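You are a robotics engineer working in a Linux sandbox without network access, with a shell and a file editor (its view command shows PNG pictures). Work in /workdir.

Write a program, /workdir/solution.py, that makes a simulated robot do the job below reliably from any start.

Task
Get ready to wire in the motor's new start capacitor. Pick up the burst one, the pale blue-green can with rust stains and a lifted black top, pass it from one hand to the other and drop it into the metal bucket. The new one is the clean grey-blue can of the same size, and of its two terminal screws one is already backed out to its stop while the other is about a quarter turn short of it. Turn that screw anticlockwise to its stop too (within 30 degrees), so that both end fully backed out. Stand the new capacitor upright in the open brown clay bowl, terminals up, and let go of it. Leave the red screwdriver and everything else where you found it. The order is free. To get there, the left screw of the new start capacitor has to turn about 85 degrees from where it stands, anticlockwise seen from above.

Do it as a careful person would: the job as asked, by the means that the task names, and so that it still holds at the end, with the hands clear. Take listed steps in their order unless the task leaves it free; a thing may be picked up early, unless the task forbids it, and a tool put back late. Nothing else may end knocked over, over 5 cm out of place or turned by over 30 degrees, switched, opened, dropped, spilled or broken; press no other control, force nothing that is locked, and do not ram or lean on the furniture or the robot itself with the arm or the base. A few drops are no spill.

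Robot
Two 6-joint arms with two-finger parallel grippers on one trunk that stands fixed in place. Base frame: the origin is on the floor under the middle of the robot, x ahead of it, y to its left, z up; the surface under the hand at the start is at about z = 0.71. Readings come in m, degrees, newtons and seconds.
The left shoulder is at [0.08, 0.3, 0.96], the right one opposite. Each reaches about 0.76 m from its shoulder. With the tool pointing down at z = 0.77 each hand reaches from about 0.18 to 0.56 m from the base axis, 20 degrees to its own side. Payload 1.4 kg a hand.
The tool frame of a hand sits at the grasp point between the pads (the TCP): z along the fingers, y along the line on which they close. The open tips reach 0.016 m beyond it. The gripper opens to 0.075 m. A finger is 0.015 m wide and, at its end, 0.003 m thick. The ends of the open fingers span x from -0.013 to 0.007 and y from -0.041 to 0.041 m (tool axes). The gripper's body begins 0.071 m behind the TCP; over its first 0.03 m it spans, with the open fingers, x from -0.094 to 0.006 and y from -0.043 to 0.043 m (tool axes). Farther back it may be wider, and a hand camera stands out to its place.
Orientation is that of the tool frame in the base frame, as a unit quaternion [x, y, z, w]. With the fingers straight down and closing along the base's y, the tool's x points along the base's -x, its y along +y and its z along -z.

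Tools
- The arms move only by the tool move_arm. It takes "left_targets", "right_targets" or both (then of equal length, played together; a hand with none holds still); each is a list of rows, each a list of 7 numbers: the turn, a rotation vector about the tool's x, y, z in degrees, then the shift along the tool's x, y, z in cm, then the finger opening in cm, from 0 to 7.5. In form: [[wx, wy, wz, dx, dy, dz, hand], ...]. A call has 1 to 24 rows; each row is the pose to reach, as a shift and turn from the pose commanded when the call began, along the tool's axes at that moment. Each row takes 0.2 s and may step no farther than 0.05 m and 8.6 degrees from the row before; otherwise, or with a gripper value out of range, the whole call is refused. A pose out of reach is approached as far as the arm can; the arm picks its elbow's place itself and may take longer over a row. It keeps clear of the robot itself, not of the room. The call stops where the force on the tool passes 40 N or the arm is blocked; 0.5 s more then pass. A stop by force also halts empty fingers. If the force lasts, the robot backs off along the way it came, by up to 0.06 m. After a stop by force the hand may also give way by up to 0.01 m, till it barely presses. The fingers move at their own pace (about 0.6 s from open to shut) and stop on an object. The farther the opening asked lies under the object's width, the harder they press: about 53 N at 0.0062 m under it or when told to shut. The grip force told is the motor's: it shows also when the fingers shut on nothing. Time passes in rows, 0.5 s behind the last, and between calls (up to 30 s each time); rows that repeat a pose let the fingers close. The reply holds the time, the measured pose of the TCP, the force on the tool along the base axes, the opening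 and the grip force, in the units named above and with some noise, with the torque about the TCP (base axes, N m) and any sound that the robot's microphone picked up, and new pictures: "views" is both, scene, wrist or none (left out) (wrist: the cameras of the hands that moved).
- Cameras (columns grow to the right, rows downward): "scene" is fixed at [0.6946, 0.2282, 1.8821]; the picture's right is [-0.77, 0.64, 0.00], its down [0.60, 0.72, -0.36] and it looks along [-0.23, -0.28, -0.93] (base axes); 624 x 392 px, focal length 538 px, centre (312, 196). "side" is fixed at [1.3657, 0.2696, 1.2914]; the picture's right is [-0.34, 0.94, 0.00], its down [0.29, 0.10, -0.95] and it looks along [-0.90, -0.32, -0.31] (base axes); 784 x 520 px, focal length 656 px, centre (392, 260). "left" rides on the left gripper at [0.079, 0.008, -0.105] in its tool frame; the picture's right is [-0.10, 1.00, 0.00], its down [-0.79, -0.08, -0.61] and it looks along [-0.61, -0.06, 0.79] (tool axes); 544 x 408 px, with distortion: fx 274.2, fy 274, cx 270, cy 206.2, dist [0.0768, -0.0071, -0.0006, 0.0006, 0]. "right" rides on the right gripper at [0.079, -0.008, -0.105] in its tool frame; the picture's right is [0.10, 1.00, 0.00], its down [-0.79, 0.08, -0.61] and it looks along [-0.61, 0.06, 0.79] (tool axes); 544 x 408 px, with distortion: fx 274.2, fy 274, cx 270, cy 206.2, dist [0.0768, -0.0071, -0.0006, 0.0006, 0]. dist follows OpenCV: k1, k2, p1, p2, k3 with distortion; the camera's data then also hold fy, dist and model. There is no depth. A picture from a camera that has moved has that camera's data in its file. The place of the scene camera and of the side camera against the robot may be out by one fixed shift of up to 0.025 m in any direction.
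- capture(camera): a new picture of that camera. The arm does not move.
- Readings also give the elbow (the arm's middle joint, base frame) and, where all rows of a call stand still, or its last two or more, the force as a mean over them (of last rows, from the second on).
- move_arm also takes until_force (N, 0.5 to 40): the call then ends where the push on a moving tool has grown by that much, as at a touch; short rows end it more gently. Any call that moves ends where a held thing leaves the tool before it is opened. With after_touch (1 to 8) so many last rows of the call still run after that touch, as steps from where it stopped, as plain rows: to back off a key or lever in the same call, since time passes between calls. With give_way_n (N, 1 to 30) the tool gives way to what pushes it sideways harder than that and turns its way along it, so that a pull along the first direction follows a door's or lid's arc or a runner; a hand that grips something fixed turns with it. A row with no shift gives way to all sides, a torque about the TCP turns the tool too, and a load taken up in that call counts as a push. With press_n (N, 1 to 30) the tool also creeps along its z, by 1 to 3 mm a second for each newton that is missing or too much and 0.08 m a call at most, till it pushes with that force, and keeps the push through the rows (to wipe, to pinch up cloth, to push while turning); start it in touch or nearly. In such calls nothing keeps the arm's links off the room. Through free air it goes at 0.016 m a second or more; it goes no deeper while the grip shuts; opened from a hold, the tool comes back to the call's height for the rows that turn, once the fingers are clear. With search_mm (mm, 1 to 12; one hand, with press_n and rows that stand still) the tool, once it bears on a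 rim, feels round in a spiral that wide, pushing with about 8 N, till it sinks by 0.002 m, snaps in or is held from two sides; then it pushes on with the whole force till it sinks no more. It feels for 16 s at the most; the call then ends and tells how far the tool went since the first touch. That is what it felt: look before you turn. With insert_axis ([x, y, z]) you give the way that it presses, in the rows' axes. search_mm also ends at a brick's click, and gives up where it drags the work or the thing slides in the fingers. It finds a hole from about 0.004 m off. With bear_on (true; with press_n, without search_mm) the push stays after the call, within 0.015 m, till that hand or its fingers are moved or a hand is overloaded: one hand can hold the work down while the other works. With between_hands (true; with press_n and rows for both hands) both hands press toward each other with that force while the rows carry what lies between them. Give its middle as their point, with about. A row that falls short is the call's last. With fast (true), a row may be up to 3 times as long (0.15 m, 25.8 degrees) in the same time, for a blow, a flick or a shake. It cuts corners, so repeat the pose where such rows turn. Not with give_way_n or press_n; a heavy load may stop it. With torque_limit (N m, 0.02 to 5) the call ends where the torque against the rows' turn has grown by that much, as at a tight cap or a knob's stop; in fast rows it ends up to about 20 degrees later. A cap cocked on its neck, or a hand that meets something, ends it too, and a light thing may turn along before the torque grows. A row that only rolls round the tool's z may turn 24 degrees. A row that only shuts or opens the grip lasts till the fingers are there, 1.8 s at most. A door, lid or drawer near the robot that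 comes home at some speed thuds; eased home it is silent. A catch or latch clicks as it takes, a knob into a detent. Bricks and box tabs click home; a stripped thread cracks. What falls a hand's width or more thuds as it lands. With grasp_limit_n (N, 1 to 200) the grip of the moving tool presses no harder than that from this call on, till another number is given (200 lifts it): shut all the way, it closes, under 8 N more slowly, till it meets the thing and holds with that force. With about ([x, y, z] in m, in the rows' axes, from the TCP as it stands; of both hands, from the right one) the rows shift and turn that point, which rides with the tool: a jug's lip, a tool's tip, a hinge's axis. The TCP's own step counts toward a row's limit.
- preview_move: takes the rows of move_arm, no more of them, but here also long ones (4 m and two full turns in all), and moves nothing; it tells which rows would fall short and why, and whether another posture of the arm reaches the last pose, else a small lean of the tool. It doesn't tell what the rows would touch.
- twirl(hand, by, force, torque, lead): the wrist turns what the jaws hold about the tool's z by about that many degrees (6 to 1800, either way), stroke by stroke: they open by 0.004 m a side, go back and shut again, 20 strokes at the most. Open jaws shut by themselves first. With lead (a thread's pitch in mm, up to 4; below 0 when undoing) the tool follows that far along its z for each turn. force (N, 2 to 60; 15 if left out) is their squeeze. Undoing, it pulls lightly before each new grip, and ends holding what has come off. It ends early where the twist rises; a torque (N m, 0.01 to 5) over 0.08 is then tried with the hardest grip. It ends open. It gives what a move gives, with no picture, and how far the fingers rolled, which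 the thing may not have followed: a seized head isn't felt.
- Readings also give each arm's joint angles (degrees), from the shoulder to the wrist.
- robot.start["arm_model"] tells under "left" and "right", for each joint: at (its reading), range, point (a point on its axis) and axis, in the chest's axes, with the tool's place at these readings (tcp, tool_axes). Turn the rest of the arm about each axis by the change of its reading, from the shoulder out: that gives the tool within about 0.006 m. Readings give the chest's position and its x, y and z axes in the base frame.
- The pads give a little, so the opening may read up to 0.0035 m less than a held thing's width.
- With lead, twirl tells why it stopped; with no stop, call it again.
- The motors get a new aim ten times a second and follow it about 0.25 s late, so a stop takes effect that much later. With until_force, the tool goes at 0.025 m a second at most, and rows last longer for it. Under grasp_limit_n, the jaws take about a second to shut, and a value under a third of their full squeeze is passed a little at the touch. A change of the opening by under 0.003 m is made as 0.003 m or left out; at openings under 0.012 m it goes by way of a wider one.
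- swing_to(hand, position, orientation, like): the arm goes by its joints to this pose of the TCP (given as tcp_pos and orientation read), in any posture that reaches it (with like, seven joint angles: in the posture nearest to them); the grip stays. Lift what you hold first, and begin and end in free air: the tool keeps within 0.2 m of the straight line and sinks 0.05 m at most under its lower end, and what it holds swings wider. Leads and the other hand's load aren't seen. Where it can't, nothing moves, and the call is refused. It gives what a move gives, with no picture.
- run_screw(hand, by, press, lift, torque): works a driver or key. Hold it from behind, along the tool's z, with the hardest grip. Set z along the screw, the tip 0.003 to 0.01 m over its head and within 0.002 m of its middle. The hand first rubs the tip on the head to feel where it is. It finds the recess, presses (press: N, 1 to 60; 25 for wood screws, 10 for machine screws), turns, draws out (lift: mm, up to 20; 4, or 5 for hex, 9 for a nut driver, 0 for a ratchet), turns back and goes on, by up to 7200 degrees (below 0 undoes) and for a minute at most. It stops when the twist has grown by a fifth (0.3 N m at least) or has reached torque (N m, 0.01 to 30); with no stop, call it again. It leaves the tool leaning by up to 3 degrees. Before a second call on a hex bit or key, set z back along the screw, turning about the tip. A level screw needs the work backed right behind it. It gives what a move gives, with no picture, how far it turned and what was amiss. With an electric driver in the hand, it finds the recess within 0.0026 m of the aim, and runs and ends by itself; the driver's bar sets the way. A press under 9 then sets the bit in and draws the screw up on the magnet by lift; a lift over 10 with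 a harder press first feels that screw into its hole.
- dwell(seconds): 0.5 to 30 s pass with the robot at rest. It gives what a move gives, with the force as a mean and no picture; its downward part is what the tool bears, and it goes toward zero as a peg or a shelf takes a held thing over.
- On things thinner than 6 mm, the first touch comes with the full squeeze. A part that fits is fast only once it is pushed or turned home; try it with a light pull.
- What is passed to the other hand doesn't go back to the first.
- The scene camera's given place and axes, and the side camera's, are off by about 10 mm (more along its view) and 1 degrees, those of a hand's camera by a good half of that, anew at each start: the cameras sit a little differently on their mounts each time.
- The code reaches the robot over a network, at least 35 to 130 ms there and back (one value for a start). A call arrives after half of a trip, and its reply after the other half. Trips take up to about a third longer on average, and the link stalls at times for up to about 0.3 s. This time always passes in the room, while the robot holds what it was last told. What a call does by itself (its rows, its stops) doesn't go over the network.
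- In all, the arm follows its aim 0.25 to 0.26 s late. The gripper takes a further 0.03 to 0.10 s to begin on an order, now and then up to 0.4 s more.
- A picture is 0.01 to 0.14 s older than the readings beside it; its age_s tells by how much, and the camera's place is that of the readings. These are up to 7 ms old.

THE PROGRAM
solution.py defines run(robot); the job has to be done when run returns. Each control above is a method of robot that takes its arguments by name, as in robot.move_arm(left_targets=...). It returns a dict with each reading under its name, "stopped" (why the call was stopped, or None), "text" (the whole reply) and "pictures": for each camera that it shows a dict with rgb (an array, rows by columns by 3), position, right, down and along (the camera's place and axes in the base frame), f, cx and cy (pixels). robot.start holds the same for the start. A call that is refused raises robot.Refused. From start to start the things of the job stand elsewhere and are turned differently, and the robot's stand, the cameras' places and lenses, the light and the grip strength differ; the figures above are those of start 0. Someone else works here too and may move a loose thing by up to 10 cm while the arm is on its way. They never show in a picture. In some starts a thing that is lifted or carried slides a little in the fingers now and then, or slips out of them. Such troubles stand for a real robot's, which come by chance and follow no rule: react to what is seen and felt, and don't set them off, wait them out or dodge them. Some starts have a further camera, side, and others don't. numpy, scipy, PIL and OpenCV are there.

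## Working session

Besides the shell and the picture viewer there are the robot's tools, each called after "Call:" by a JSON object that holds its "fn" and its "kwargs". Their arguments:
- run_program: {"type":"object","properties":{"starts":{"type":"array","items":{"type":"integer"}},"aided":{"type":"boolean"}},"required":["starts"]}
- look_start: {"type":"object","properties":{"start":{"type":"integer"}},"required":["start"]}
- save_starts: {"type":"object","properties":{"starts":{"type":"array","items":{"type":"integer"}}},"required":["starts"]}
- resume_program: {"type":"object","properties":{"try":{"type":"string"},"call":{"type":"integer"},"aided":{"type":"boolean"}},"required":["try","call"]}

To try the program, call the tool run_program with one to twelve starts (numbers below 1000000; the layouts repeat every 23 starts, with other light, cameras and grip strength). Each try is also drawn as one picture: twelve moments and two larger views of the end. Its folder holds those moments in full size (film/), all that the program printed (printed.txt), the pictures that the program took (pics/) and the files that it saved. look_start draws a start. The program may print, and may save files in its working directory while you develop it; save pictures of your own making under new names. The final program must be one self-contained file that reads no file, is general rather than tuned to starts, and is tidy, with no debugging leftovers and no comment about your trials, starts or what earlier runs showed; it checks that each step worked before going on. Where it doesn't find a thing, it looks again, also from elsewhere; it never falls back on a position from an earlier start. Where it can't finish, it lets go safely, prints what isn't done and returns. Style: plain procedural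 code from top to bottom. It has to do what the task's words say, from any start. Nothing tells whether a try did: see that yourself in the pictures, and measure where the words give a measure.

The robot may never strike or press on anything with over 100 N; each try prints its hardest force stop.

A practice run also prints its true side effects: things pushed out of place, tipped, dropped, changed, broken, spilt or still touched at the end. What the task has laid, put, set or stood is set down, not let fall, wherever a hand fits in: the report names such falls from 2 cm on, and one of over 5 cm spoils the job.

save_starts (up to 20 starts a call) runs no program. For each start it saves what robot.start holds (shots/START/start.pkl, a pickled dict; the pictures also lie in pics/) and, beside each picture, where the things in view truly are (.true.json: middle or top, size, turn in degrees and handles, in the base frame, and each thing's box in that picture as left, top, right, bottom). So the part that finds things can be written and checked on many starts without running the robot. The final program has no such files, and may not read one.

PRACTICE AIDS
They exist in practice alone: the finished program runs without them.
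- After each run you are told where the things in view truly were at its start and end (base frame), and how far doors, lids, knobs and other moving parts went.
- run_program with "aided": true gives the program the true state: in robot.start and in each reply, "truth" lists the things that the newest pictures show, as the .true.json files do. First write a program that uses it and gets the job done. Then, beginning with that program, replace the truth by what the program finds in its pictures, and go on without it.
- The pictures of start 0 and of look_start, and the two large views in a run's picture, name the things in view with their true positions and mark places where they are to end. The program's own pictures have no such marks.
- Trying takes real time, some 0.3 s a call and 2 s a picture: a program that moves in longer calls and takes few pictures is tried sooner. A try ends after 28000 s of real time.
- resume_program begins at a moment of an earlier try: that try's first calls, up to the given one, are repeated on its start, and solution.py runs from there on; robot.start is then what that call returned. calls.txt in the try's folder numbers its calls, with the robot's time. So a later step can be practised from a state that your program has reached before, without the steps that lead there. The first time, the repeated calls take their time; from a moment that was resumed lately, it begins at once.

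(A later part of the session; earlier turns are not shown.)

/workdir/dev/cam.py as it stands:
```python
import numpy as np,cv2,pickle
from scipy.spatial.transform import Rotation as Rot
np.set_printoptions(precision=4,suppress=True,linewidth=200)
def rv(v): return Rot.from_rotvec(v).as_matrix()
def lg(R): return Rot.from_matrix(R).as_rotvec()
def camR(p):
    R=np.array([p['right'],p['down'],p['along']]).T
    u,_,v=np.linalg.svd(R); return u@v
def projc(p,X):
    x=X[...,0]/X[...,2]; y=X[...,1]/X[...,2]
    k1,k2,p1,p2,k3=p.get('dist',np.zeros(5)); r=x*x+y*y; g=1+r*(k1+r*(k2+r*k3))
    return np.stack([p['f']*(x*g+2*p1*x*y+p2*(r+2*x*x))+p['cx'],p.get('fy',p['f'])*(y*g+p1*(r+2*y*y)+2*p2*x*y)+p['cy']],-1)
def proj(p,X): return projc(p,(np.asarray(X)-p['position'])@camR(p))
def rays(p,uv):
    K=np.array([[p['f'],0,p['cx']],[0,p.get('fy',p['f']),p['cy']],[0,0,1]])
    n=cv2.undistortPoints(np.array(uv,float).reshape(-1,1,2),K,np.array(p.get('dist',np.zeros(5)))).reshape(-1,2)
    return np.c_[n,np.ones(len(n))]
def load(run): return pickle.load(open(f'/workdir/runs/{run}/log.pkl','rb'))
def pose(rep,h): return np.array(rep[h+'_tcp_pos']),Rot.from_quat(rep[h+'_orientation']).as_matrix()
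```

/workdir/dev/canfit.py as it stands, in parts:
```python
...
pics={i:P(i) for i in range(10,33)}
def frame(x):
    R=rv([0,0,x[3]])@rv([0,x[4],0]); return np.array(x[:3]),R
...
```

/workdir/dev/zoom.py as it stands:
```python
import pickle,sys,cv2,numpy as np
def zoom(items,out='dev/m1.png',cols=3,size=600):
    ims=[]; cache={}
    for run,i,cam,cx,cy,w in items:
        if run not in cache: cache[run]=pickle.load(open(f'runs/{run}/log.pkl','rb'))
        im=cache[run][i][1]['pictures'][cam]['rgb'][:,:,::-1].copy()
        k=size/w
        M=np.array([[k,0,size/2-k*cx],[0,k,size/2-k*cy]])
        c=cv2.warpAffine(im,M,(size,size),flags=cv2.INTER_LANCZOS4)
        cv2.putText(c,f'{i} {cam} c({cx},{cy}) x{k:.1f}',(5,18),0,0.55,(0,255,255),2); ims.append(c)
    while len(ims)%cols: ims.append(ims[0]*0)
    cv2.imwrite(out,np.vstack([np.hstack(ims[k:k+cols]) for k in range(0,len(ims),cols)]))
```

View /workdir/dev/m1.png

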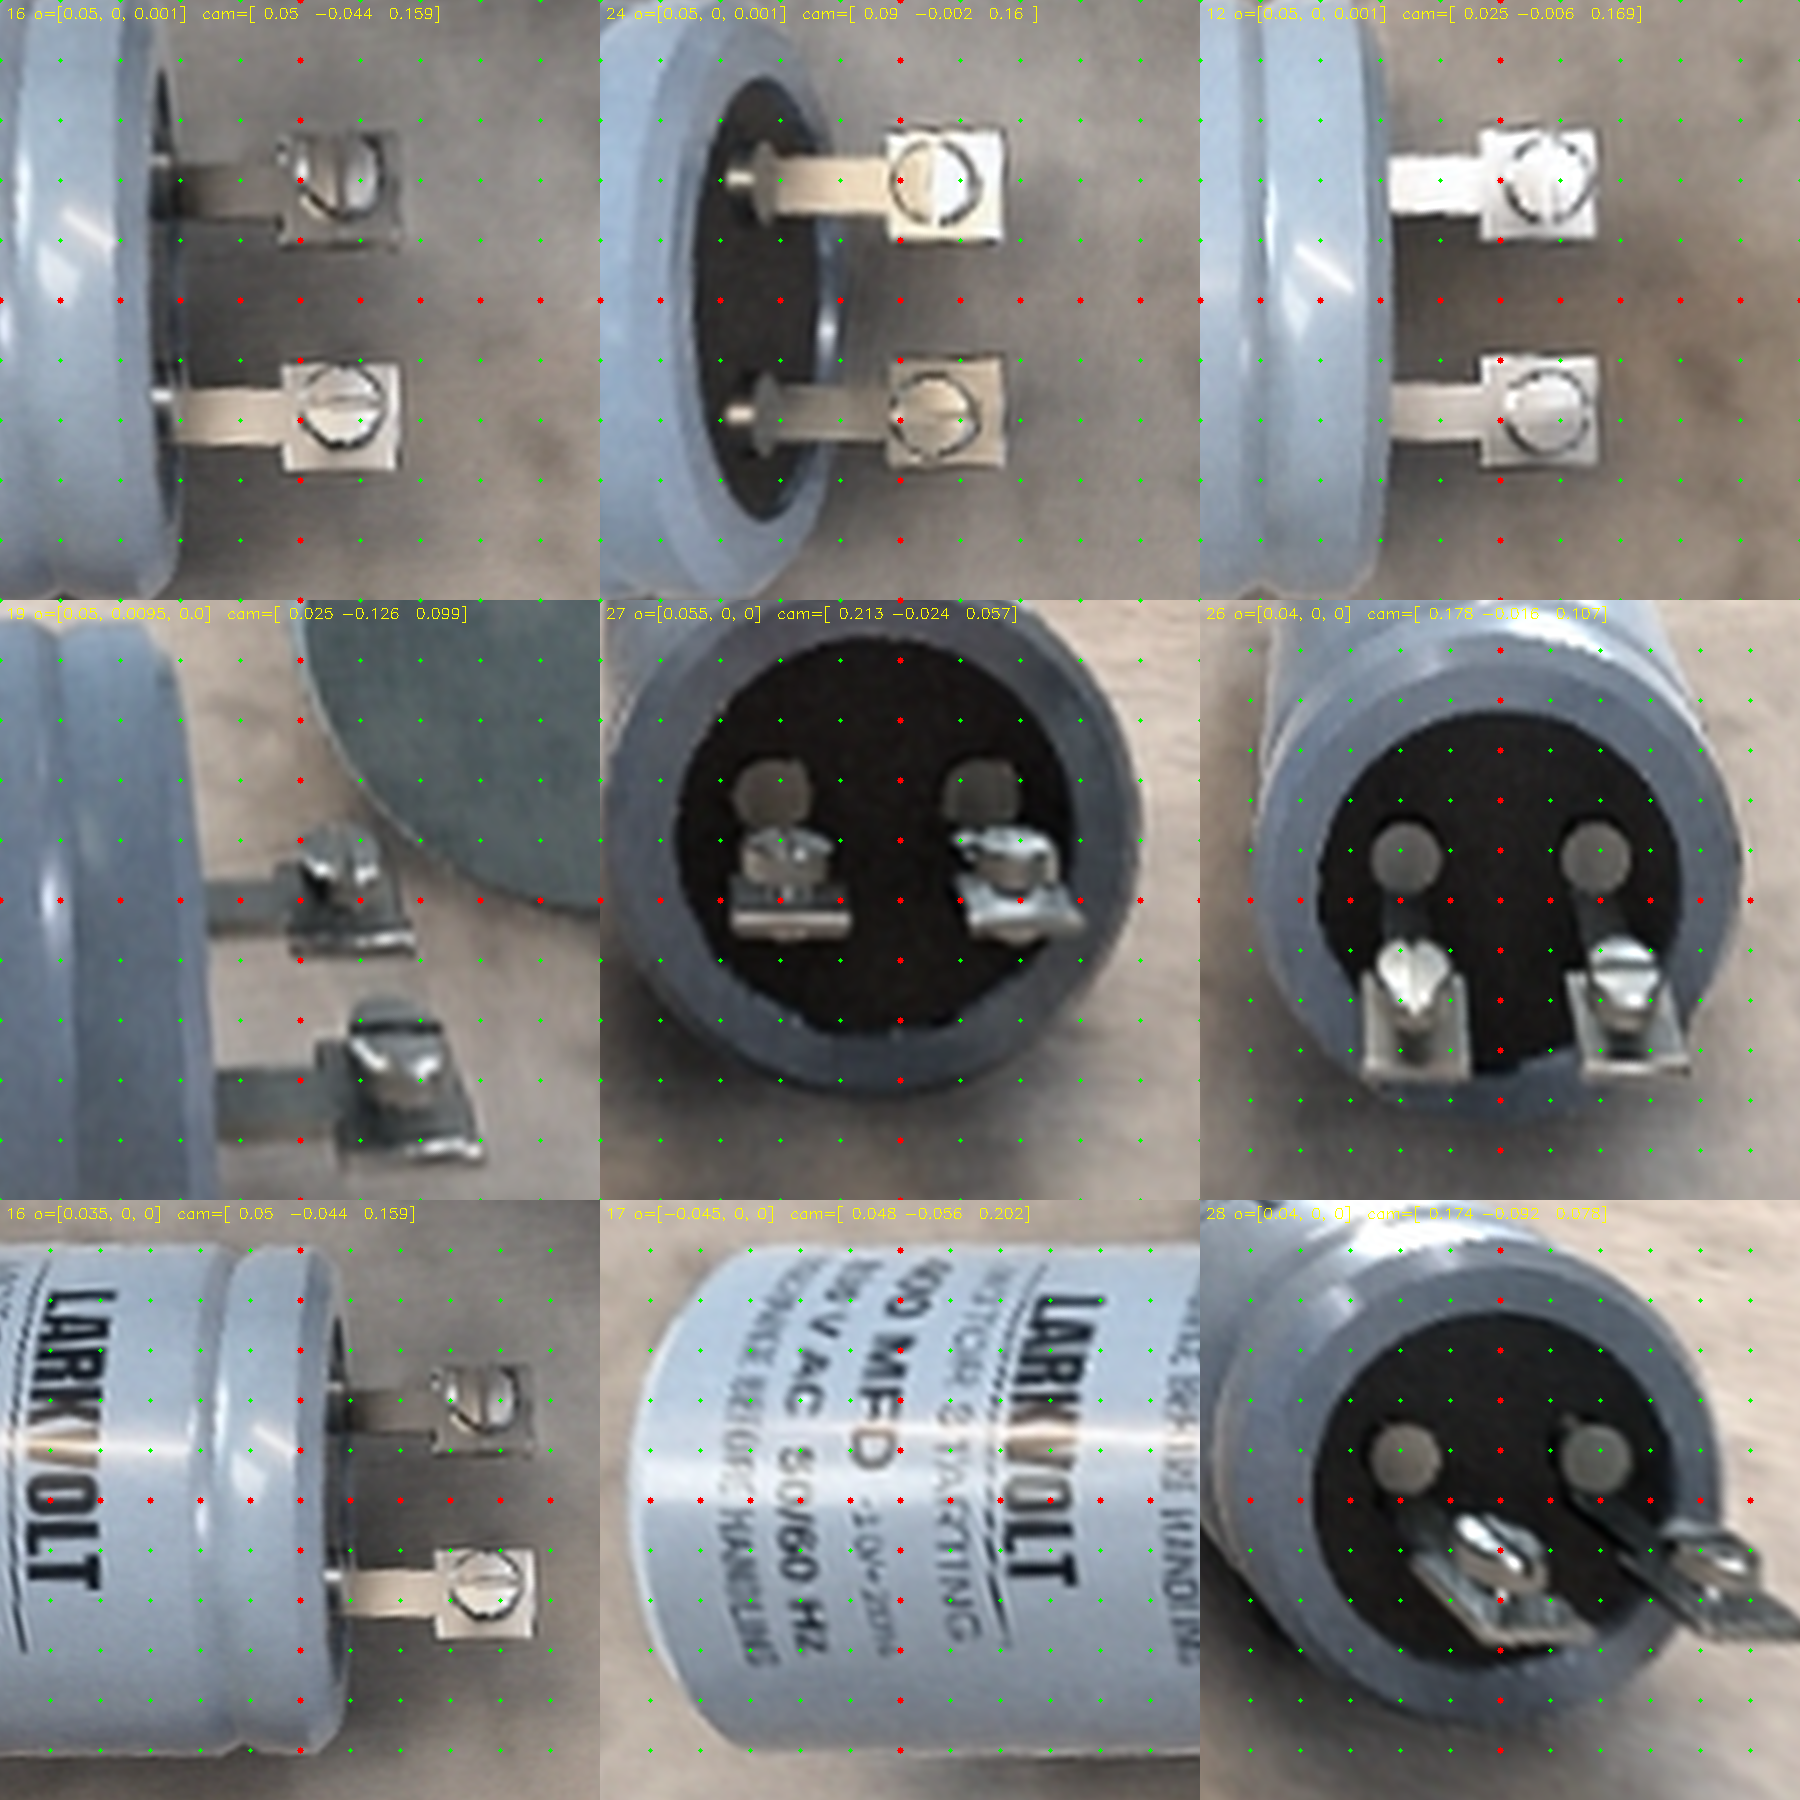

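```bash
cd /workdir; cat > dev/mklabel.py <<'E'
__name__='x'
exec(open('dev/canfit.py').read())
x=np.load('dev/canx.npy')
Ts=[];Ws=[]
for i in [10,11,13,14,15,16,17,18,19,24,29,30,31,32,21,25]:
    p=pics[i]; g=p['rgb'].astype(np.float32)[...,1]
    c,R=frame(x); r=x[5]
    U,Tt=np.meshgrid(us,th); n=np.stack([0*U,np.sin(Tt),np.cos(Tt)],-1)
    X=c+(n*r+np.stack([U,0*U,0*U],-1))@R.T; d=p['position']-X; dist=np.linalg.norm(d,axis=-1); d/=dist[...,None]
    uv=proj(p,X).astype(np.float32); face=((n@R.T)*d).sum(-1)
    ok=(face>0.4)&(uv[...,0]>2)&(uv[...,0]<541)&(uv[...,1]>2)&((uv[...,1]<172)|((uv[...,0]>205)&(uv[...,0]<335)&(uv[...,1]<310)))
    T=cv2.remap(g,uv[...,0],uv[...,1],cv2.INTER_CUBIC)
    bg=cv2.blur(cv2.morphologyEx(cv2.blur(T,(3,3)),cv2.MORPH_CLOSE,np.ones((1,45))),(31,1))
    Ts.append(T/(bg+1e-3)); Ws.append(ok*(face/dist)**4*(bg<215))
Ts=np.array(Ts);Ws=np.array(Ws); M=(Ts*Ws).sum(0)/(Ws.sum(0)+1e-9)
np.save('dev/label_full.npy',M)
a=M[60:240,205:345]
sc=cv2.matchTemplate(M[58:242,30:220].astype(np.float32),a.astype(np.float32),cv2.TM_CCOEFF_NORMED); k=np.unravel_index(sc.argmax(),sc.shape); print(k,sc[k[0],k[1]-2:k[1]+3],205-30-k[1])
cv2.imwrite('dev/m1.png',cv2.resize(np.clip(M*230,0,255).astype(np.uint8),None,fx=3,fy=3,interpolation=cv2.INTER_CUBIC))
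E
python3 dev/mklabel.py
python3 -c "
import sys; sys.path.insert(0,'dev')
from zoom import *
r='003_start0'
zoom([(r,3,'right',190,180,60),(r,3,'right',350,195,60),(r,6,'right',272,185,60),('008_start1',14,'right',195,190,60),('008_start1',14,'right',347,200,60),('008_start8',14,'right',195,190,60),('008_start8',14,'right',347,200,60),(r,8,'right',272,185,60)],out='dev/m2.png',cols=4,size=480)"
```

```text
(np.int64(2), np.int64(20)) [0.553  0.6442 0.671  0.6172 0.5183] 155
```

View /workdir/dev/m1.png

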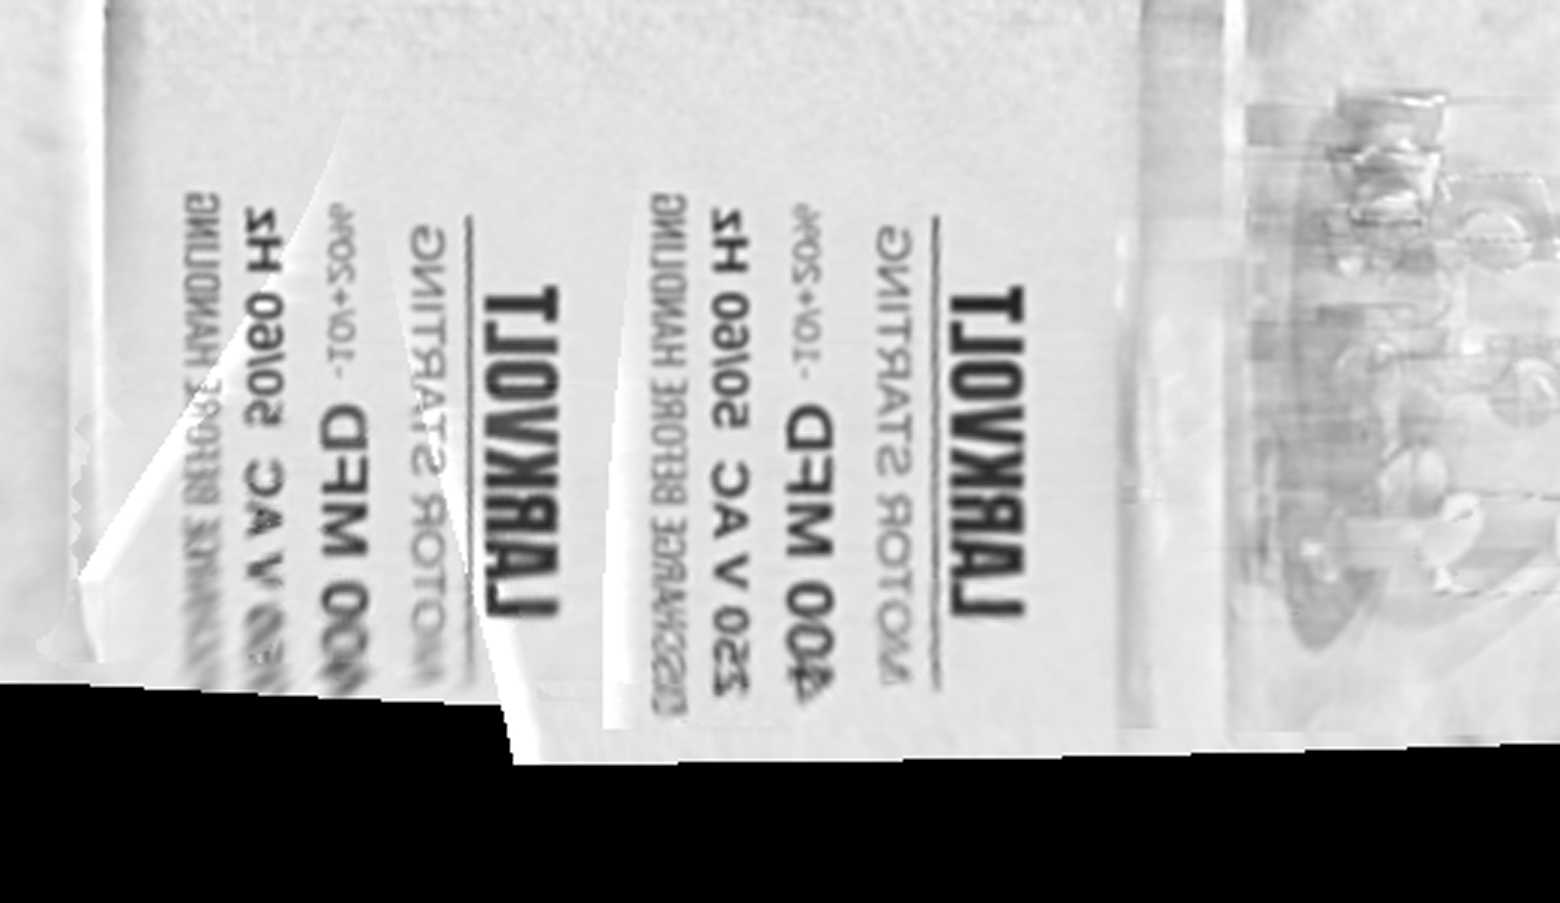

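View /workdir/dev/m2.png

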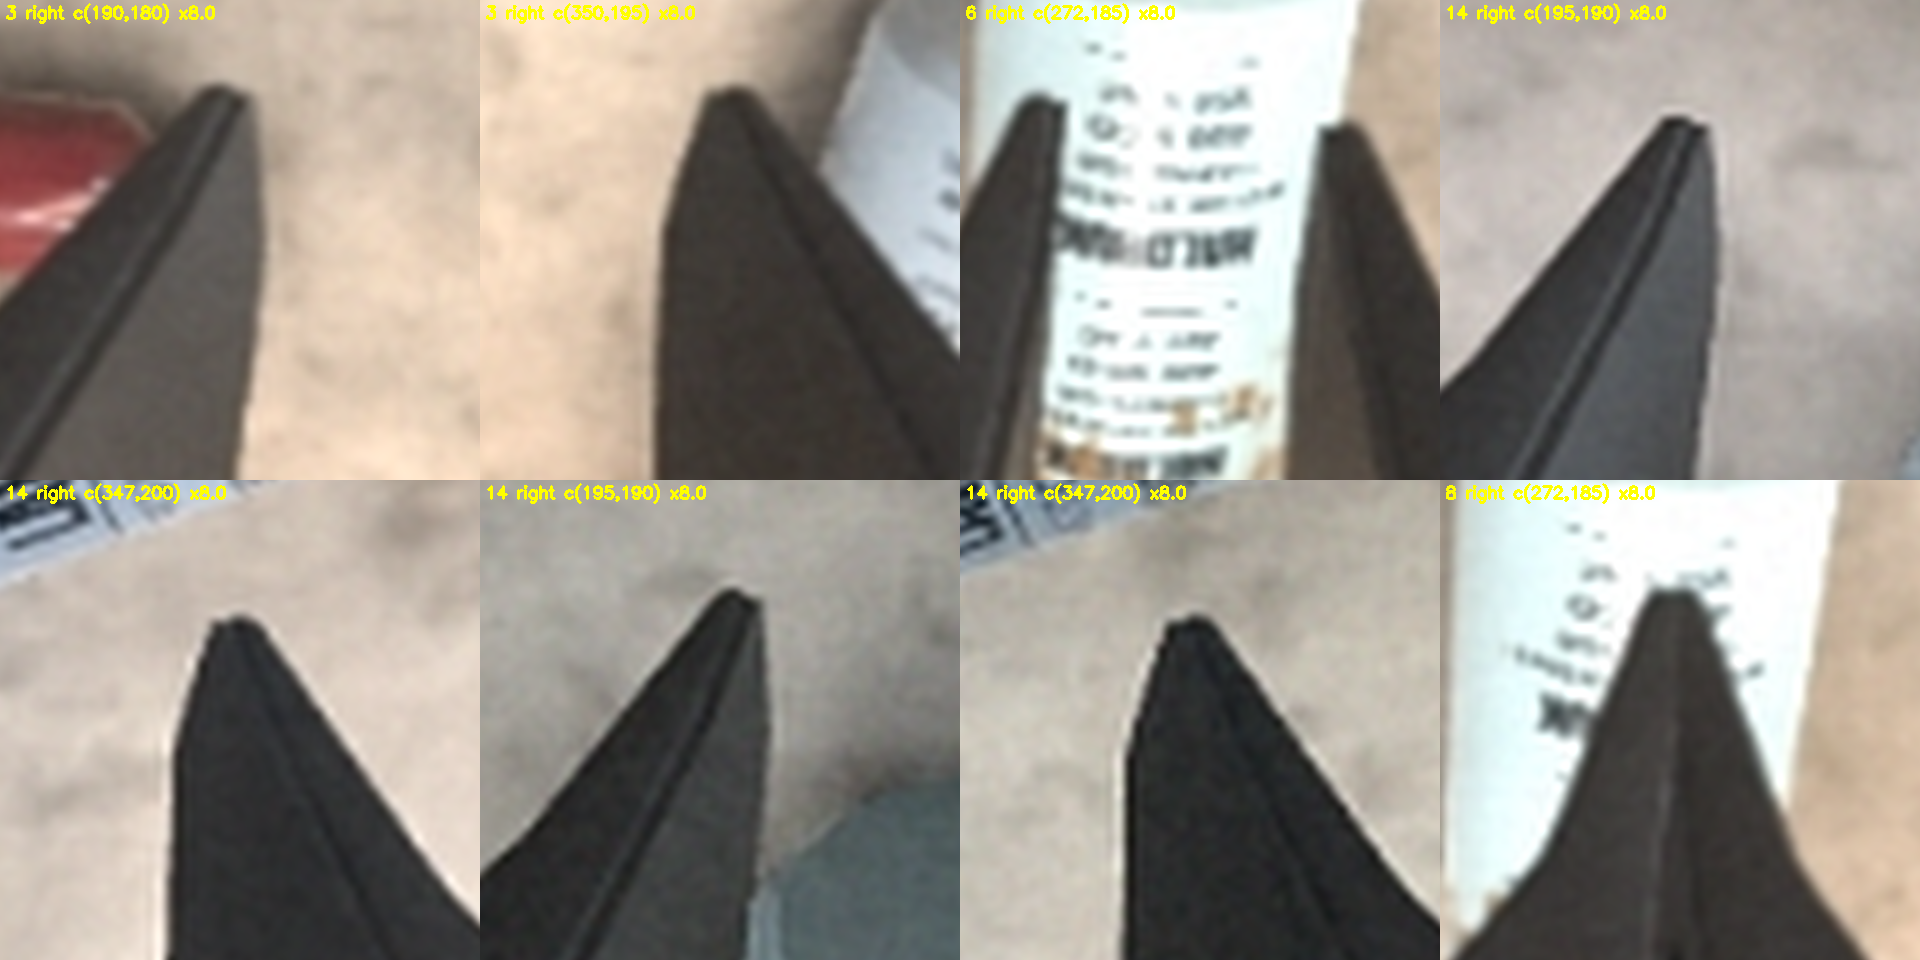

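```bash
cd /workdir; ls; ls dev runs; cat dev/base.py
```

```text
dev
pics
runs
shots
solution.py
start0
dev:
ba.py
base.py
cam.py
canfit.py
canx.npy
e1.py
e2.py
e3.py
e4.py
kin.py
label_full.npy
m1.png
m2.png
mklabel.py
mont.py
sheet.py
summ.py
t.py
zoom.py

runs:
003_start0
004_start1
005_start1
006_start1
007_start1
008_start1
008_start8
import numpy as np, pickle, cv2
from scipy.spatial.transform import Rotation as Rot
np.set_printoptions(precision=4,suppress=True,linewidth=200)
def rv(v): return Rot.from_rotvec(v).as_matrix()
def lg(R): return Rot.from_matrix(R).as_rotvec()
DOWN=np.diag([-1.,1,-1])
def ori(yaw=0,pitch=0,roll=0):
    return rv([0,0,np.radians(yaw)])@rv([0,-np.radians(pitch),0])@DOWN@rv([0,0,np.radians(roll)])
from scipy.optimize import least_squares
class Arm:
    def __init__(s,start,side):
        m=start['arm_model'][side]; s.m=m
        s.idx=[0,1,3,4,5,6]
        s.at=np.array(m['at'])[s.idx]; s.ax=np.array(m['axis'])[s.idx]; s.ax/=np.linalg.norm(s.ax,axis=1)[:,None]
        s.pt=np.array(m['point'])[s.idx]+start['chest position']; s.rng=np.array(m['range'])[s.idx]
        s.tcp=np.array(m['tcp'])+start['chest position']; s.R=np.array(m['tool_axes']).T
    def fk(s,q,pts=False):
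        R=np.eye(3); t=np.zeros(3); P=[]
        for i in range(6):
            P.append(R@s.pt[i]+t)
            Ri=rv(s.ax[i]*np.radians(q[i]-s.at[i]))
            t=t+R@(s.pt[i]-Ri@s.pt[i]); R=R@Ri
        if pts: return R@s.tcp+t,R@s.R,np.array(P)
        return R@s.tcp+t,R@s.R
    def ik(s,p,R,q0=None):
        q0=s.at if q0 is None else q0
        def f(q):
            a,b=s.fk(q); return np.r_[(a-p)*100,Rot.from_matrix(b@R.T).as_rotvec()*20]
        r=least_squares(f,np.clip(q0,s.rng[:,0]+1,s.rng[:,1]-1),bounds=(s.rng[:,0],s.rng[:,1]))
        return r.x,np.linalg.norm(r.fun)
LOG=[]
def MODEL(robot): return robot.start
class Bot:
    def __init__(s,robot):
        s.r=robot; s.last=robot.start; s.cmd={}; s.grip={}
        for h in ('left','right'):
            s.cmd[h]=s.pose(h); s.grip[h]=7.5 if s.last[h+'_opening']>0.07 else 0
        s.arm={h:Arm(MODEL(robot),h) for h in s.cmd}
        LOG.append(('start',robot.start,dict(s.cmd)))
    def pose(s,h):
        return np.array(s.last[h+'_tcp_pos']),Rot.from_quat(s.last[h+'_orientation']).as_matrix()
    def note(s,tag,rep,h):
        s.last=rep; LOG.append((tag,rep,dict(s.cmd)))
        p,R=s.pose(h)
        print(len(LOG)-1,tag,h,'t',rep['clock'],'p',p,'err mm',(p-s.cmd[h][0])*1000,'deg',np.degrees(lg(R@s.cmd[h][1].T)).round(1),'F',rep[h+'_wrist_force'],'T',rep[h+'_torque'],'open',rep[h+'_opening'],rep[h+'_finger_force'],rep['stopped'],'q',rep[h+'_joint angles'])
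    def go(s,h,p=None,R=None,grip=None,step=0.04,turn=8,hold=0,tag='go',**kw):
        p0,R0=s.cmd[h]; p=p0 if p is None else np.array(p,float); R=R0 if R is None else R
        if grip is not None: s.grip[h]=grip
        q,e=s.arm[h].ik(p,R,np.array(s.last[h+'_joint angles'])[s.arm[h].idx]); assert e<0.3,('out of reach',h,p,q,e)
        w=lg(R0.T@R); n=max(1,int(np.ceil(max(np.linalg.norm(p-p0)/step,np.degrees(np.linalg.norm(w))/turn))))
        path=[(p0+(p-p0)*k/n,R0@rv(w*k/n)) for k in range(1,n+1)]; path+=[path[-1]]*hold
        while path:
            part,path=path[:24],path[24:]; a,A=s.cmd[h]
            rows=[[*np.degrees(lg(A.T@B)),*(A.T@(b-a)*100),s.grip[h]] for b,B in part]
            k=dict(kw)
            if path: k.pop('views',None)
            rep=s.r.move_arm(**{h+'_targets':[[float(x) for x in r] for r in rows]},**k)
            s.cmd[h]=part[-1]; s.note(tag,rep,h)
            if 'out of reach' in rep['text']: print('OUT OF REACH'); s.cmd[h]=s.pose(h)
            if rep['stopped']: s.cmd[h]=s.pose(h); break
        return rep
    def swing(s,h,p,R,tag='swing',**kw):
        rep=s.r.swing_to(hand=h,position=[float(x) for x in p],orientation=[float(x) for x in Rot.from_matrix(R).as_quat()],**kw)
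        s.cmd[h]=(np.array(p,float),R); s.note(tag,rep,h); return rep
    def cap(s,c,tag='cap'):
        rep=s.r.capture(camera=c); LOG.append((tag,rep,dict(s.cmd))); return rep
def dump(): pickle.dump(LOG,open('log.pkl','wb'))
def thing(rep,name):
    return [t for t in rep['truth'] if t['name']==name][0]
```

```bash
cd /workdir; cat dev/cam.py; echo ------; cat dev/e4.py; echo ------; cat dev/sheet.py; echo -----; cat dev/zoom.py; echo ----; cat dev/mklabel.py; echo ----; cat dev/canfit.py
```

```text
import numpy as np,cv2,pickle
from scipy.spatial.transform import Rotation as Rot
np.set_printoptions(precision=4,suppress=True,linewidth=200)
def rv(v): return Rot.from_rotvec(v).as_matrix()
def lg(R): return Rot.from_matrix(R).as_rotvec()
def camR(p):
    R=np.array([p['right'],p['down'],p['along']]).T
    u,_,v=np.linalg.svd(R); return u@v
def projc(p,X):
    x=X[...,0]/X[...,2]; y=X[...,1]/X[...,2]
    k1,k2,p1,p2,k3=p.get('dist',np.zeros(5)); r=x*x+y*y; g=1+r*(k1+r*(k2+r*k3))
    return np.stack([p['f']*(x*g+2*p1*x*y+p2*(r+2*x*x))+p['cx'],p.get('fy',p['f'])*(y*g+p1*(r+2*y*y)+2*p2*x*y)+p['cy']],-1)
def proj(p,X): return projc(p,(np.asarray(X)-p['position'])@camR(p))
def rays(p,uv):
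    K=np.array([[p['f'],0,p['cx']],[0,p.get('fy',p['f']),p['cy']],[0,0,1]])
    n=cv2.undistortPoints(np.array(uv,float).reshape(-1,1,2),K,np.array(p.get('dist',np.zeros(5)))).reshape(-1,2)
    return np.c_[n,np.ones(len(n))]
def load(run): return pickle.load(open(f'/workdir/runs/{run}/log.pkl','rb'))
def pose(rep,h): return np.array(rep[h+'_tcp_pos']),Rot.from_quat(rep[h+'_orientation']).as_matrix()
------
def run(robot):
    b=Bot(robot)
    try:
        h='right'
        c=np.array(thing(robot.start,'new start capacitor')['centre'])
        b.go(h,[0.42,-0.2,0.90],ori(0,10),hold=1,views='wrist')
        b.go(h,c+[-0.025,0,0.09],ori(0,22),hold=2,views='wrist')
        b.go(h,c+[-0.008,0,0.0],ori(0,22),step=0.015,hold=2,views='wrist')
        b.go(h,grip=0,hold=3,views='wrist')
        b.go(h,c+[-0.008,0,0.1],hold=2,views='wrist')
        W=np.array([0.37,-0.13,0.735])
        b.go(h,W+[0,0,0.1],ori(-60,22),hold=2,views='wrist')
        b.go(h,W+[0,0,0.015],hold=1)
        b.go(h,W+[0,0,-0.02],step=0.003,until_force=6,views='wrist')
        b.go(h,grip=7.5,hold=3,views='wrist')
        b.go(h,W+[0,0,0.1],hold=2,views='both')
        print(b.last['truth'])
        c=np.array(thing(b.last,'new start capacitor')['centre'])
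        u=np.array([0.5,-0.866,0])
        for yaw,pit,al,back,z in [(-60,0,0.06,0,0.06),(-60,-10,0.09,0,0.05),(-30,0,0.04,0,0.06),(0,0,0.04,0,0.05),(30,0,0.04,0,0.05),(30,0,0.04,0.04,0.05),(30,0,0.04,0.03,0.10),(30,20,0.02,0.03,0.05),(30,30,0.02,0.0,0.05),
                (60,0,0.054,0.02,0.05),(60,20,0.054,0.03,0.05),(90,0,0.054,0.03,0.05),(90,20,0.054,0.03,0.05),(110,0,0.054,0.05,0.05),(110,15,0.054,0.02,0.05),(110,30,0.054,0.0,0.05),(110,35,0.054,-0.03,0.01),(80,35,0.054,-0.02,0.04),
                (30,0,0.02,0.0,0.12),(-30,0,0.02,0.0,0.10),(-80,0,0.02,0.03,0.07),(0,10,0.02,0.0,0.16)]:
            a=np.radians(yaw)
            try: b.go(h,c+al*u+back*np.array([np.cos(a),np.sin(a),0])+[0,0,z],ori(yaw,pit),hold=2,views='wrist')
            except AssertionError as e: print(e)
        for p,yaw,pit in [([0.5,-0.2,0.85],0,10),([0.55,-0.18,0.85],20,30),([0.6,-0.16,0.9],15,35),([0.68,-0.16,0.92],15,50),([0.75,-0.16,0.90],15,70),([0.76,-0.16,0.87],15,75),([0.6,-0.05,0.85],30,40),([0.45,-0.3,0.9],0,0)]:
            try: b.go(h,p,ori(yaw,pit),hold=2,views='wrist')
            except AssertionError as e: print(e)
        h='left'
        for p,yaw,pit in [([0.36,0.2,0.9],-20,10),([0.40,0.1,0.88],-40,10),([0.38,0.0,0.85],-50,20),([0.38,-0.05,0.85],-50,45),([0.38,-0.05,0.88],-70,55),([0.42,0.0,0.88],-20,25)]:
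            try: b.go(h,p,ori(yaw,pit),hold=2,views='wrist')
            except AssertionError as e: print(e)
        b.cap('scene'); print(LOG[-1][1]['truth'])
    finally: dump()
------
import pickle,sys,cv2,numpy as np
def sheet(run,cam,out,ids=None,cols=3,scale=1.0):
    L=pickle.load(open(f'runs/{run}/log.pkl','rb')); ims=[]
    for i,e in enumerate(L):
        if ids and i not in ids: continue
        for c in cam.split(','):
            p=e[1].get('pictures',{}).get(c)
            if p is None: continue
            im=p['rgb'][:,:,::-1].copy(); im=cv2.resize(im,None,fx=scale,fy=scale,interpolation=cv2.INTER_CUBIC)
            cv2.putText(im,f'{i} {e[0]} {c}',(5,18),0,0.55,(0,255,255),2); ims.append(im)
    h=max(i.shape[0] for i in ims); w=max(i.shape[1] for i in ims)
    ims=[cv2.copyMakeBorder(i,0,h-i.shape[0],0,w-i.shape[1],0) for i in ims]
    while len(ims)%cols: ims.append(ims[0]*0)
    cv2.imwrite(out,np.vstack([np.hstack(ims[k:k+cols]) for k in range(0,len(ims),cols)]))
if __name__=='__main__':
    a=sys.argv
    sheet(a[1],a[2],'dev/m1.png',[int(x) for x in a[5:]],int(a[3]),float(a[4]))
-----
import pickle,sys,cv2,numpy as np
def zoom(items,out='dev/m1.png',cols=3,size=600):
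    ims=[]; cache={}
    for run,i,cam,cx,cy,w in items:
        if run not in cache: cache[run]=pickle.load(open(f'runs/{run}/log.pkl','rb'))
        im=cache[run][i][1]['pictures'][cam]['rgb'][:,:,::-1].copy()
        k=size/w
        M=np.array([[k,0,size/2-k*cx],[0,k,size/2-k*cy]])
        c=cv2.warpAffine(im,M,(size,size),flags=cv2.INTER_LANCZOS4)
        cv2.putText(c,f'{i} {cam} c({cx},{cy}) x{k:.1f}',(5,18),0,0.55,(0,255,255),2); ims.append(c)
    while len(ims)%cols: ims.append(ims[0]*0)
    cv2.imwrite(out,np.vstack([np.hstack(ims[k:k+cols]) for k in range(0,len(ims),cols)]))
----
__name__='x'
exec(open('dev/canfit.py').read())
x=np.load('dev/canx.npy')
Ts=[];Ws=[]
for i in [10,11,13,14,15,16,17,18,19,24,29,30,31,32,21,25]:
    p=pics[i]; g=p['rgb'].astype(np.float32)[...,1]
    c,R=frame(x); r=x[5]
    U,Tt=np.meshgrid(us,th); n=np.stack([0*U,np.sin(Tt),np.cos(Tt)],-1)
    X=c+(n*r+np.stack([U,0*U,0*U],-1))@R.T; d=p['position']-X; dist=np.linalg.norm(d,axis=-1); d/=dist[...,None]
    uv=proj(p,X).astype(np.float32); face=((n@R.T)*d).sum(-1)
    ok=(face>0.4)&(uv[...,0]>2)&(uv[...,0]<541)&(uv[...,1]>2)&((uv[...,1]<172)|((uv[...,0]>205)&(uv[...,0]<335)&(uv[...,1]<310)))
    T=cv2.remap(g,uv[...,0],uv[...,1],cv2.INTER_CUBIC)
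    bg=cv2.blur(cv2.morphologyEx(cv2.blur(T,(3,3)),cv2.MORPH_CLOSE,np.ones((1,45))),(31,1))
    Ts.append(T/(bg+1e-3)); Ws.append(ok*(face/dist)**4*(bg<215))
Ts=np.array(Ts);Ws=np.array(Ws); M=(Ts*Ws).sum(0)/(Ws.sum(0)+1e-9)
np.save('dev/label_full.npy',M)
a=M[60:240,205:345]
sc=cv2.matchTemplate(M[58:242,30:220].astype(np.float32),a.astype(np.float32),cv2.TM_CCOEFF_NORMED); k=np.unravel_index(sc.argmax(),sc.shape); print(k,sc[k[0],k[1]-2:k[1]+3],205-30-k[1])
cv2.imwrite('dev/m1.png',cv2.resize(np.clip(M*230,0,255).astype(np.uint8),None,fx=3,fy=3,interpolation=cv2.INTER_CUBIC))
----
exec(open('dev/cam.py').read())
from scipy.optimize import least_squares
from scipy.ndimage import map_coordinates
run='008_start1'; L=load(run); BA=pickle.load(open(f'runs/{run}/ba.pkl','rb'))
def P(i):
    p=dict(L[i][1]['pictures']['right']); R,T,_=BA[i,'right']
    p.update(position=T,right=R[:,0],down=R[:,1],along=R[:,2]); return p
ids=[10,11,13,14,15,16,17,24,29,30,31,32,18]
pics={i:P(i) for i in range(10,33)}
def frame(x):
    R=rv([0,0,x[3]])@rv([0,x[4],0]); return np.array(x[:3]),R
us=np.arange(-0.065,0.065,0.00025); th=np.radians(np.arange(-90,90.1,0.6))
def unwrap(p,x,img,r=None):
    c,R=frame(x); r=x[5]
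    U,Tt=np.meshgrid(us,th); n=np.stack([0*U,np.sin(Tt),np.cos(Tt)],-1)
    X=c+(n*r+np.stack([U,0*U,0*U],-1))@R.T; d=p['position']-X; d/=np.linalg.norm(d,axis=-1)[...,None]
    uv=proj(p,X).astype(np.float32); face=((n@R.T)*d).sum(-1)
    ok=(face>0.35)&(uv[...,0]>2)&(uv[...,0]<541)&(uv[...,1]>2)&(uv[...,1]<172)
    return map_coordinates(img,[uv[...,1],uv[...,0]],order=1),ok,face
x=np.array([0.376,-0.143,0.7347,np.radians(-60),0,0.025])
if __name__=='__main__':
  for sig in [4,2,1,0.5]:
    G={}
    for i in ids:
        g=np.log(pics[i]['rgb'].astype(np.float32).mean(2)+10); G[i]=cv2.GaussianBlur(g,(0,0),sig)-cv2.GaussianBlur(g,(0,0),sig*3+2)
    c0,R0=frame(x)
    M=np.array([unwrap(pics[i],x,G[i])[1]&(us>-0.052)&(us<0.025) for i in ids])[:,::3,::3]
    def full(y): return np.r_[c0+R0@[0,y[0],y[1]],x[3]+y[2]*20,x[4]+y[3]*20,x[5]+y[4]]
    def f(y):
        T=np.array([unwrap(pics[i],full(y),G[i])[0][::3,::3] for i in ids])*M
        m=T.sum(0)/np.maximum(M.sum(0),1); return ((T-m)*M).ravel()
    r=least_squares(f,np.zeros(5),x_scale=1e-3,diff_step=None,max_nfev=12); x=full(r.x); print(sig,x,np.degrees(x[3:5]),r.cost)
  np.save('dev/canx.npy',x)
  ims=[]
  for i in [15,16,17,24,14,11]:
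    T,ok,_=unwrap(pics[i],x,pics[i]['rgb'].astype(np.float32).mean(2)); ims.append(T*ok)
  cv2.imwrite('dev/m1.png',np.vstack([np.hstack(ims[:3]),np.hstack(ims[3:])]))
```

View /workdir/start0/pics/000_scene.png

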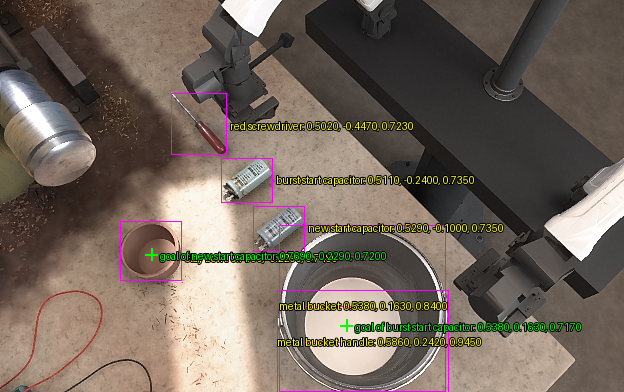

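```bash
cd /workdir; python3 dev/sheet.py 008_start1 right 3 1.0 2 3 4 13 15 18 20 22 25; cat shots/1/pics/*scene*.true.json | head -120
```

```text
{"time_s": 0.0, "things": [{"name": "burst start capacitor", "centre": [0.511, -0.19, 0.735], "size": [0.05, 0.049, 0.122], "yaw": -90.0, "tilt": 90, "foot_top_z": [0.71, 0.759], "box": [388, 233, 416, 275]}, {"name": "metal bucket", "centre": [0.654, 0.366, 0.841], "size": [0.28, 0.276, 0.26], "yaw": 28.0, "tilt": 0, "foot_top_z": [0.71, 0.971], "box": [194, 56, 302, 170]}, {"name": "left screw of the new start capacitor", "centre": [0.583, -0.04, 0.737], "moves": "turns", "axis": [0.0, 0.0, 1.0], "pivot": [0.583, -0.04, 0.736], "now": 1110.0, "shut_open": [0.0, 1200.0]}, {"name": "new start capacitor", "centre": [0.529, -0.05, 0.735], "size": [0.05, 0.049, 0.118], "yaw": -90.0, "tilt": 90, "foot_top_z": [0.71, 0.759], "box": [348, 209, 375, 249]}, {"name": "clay bowl", "centre": [0.775, -0.154, 0.748], "size": [0.124, 0.121, 0.076], "yaw": -62.0, "tilt": 0, "foot_top_z": [0.71, 0.786], "box": [406, 147, 449, 188]}, {"name": "red screwdriver", "centre": [0.502, -0.397, 0.723], "size": [0.026, 0.026, 0.218], "yaw": -90.0, "tilt": 90, "foot_top_z": [0.71, 0.736], "box": [430, 267, 437, 276]}, {"name": "metal bucket handle", "centre": [0.697, 0.284, 0.946], "handles": [[0.722, 0.237, 0.943]], "moves": "turns", "axis": [0.88, 0.47, 0.01], "pivot": [0.654, 0.366, 0.951], "now": 93.0, "shut_open": [93.0, -93.0], "box": [256, 73, 305, 162]}, {"name": "right screw of the new start capacitor", "centre": [0.583, -0.059, 0.737], "moves": "turns", "axis": [0.0, 0.0, 1.0], "pivot": [0.583, -0.059, 0.736], "now": 1200.0, "shut_open": [0.0, 1200.0]}]}
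```

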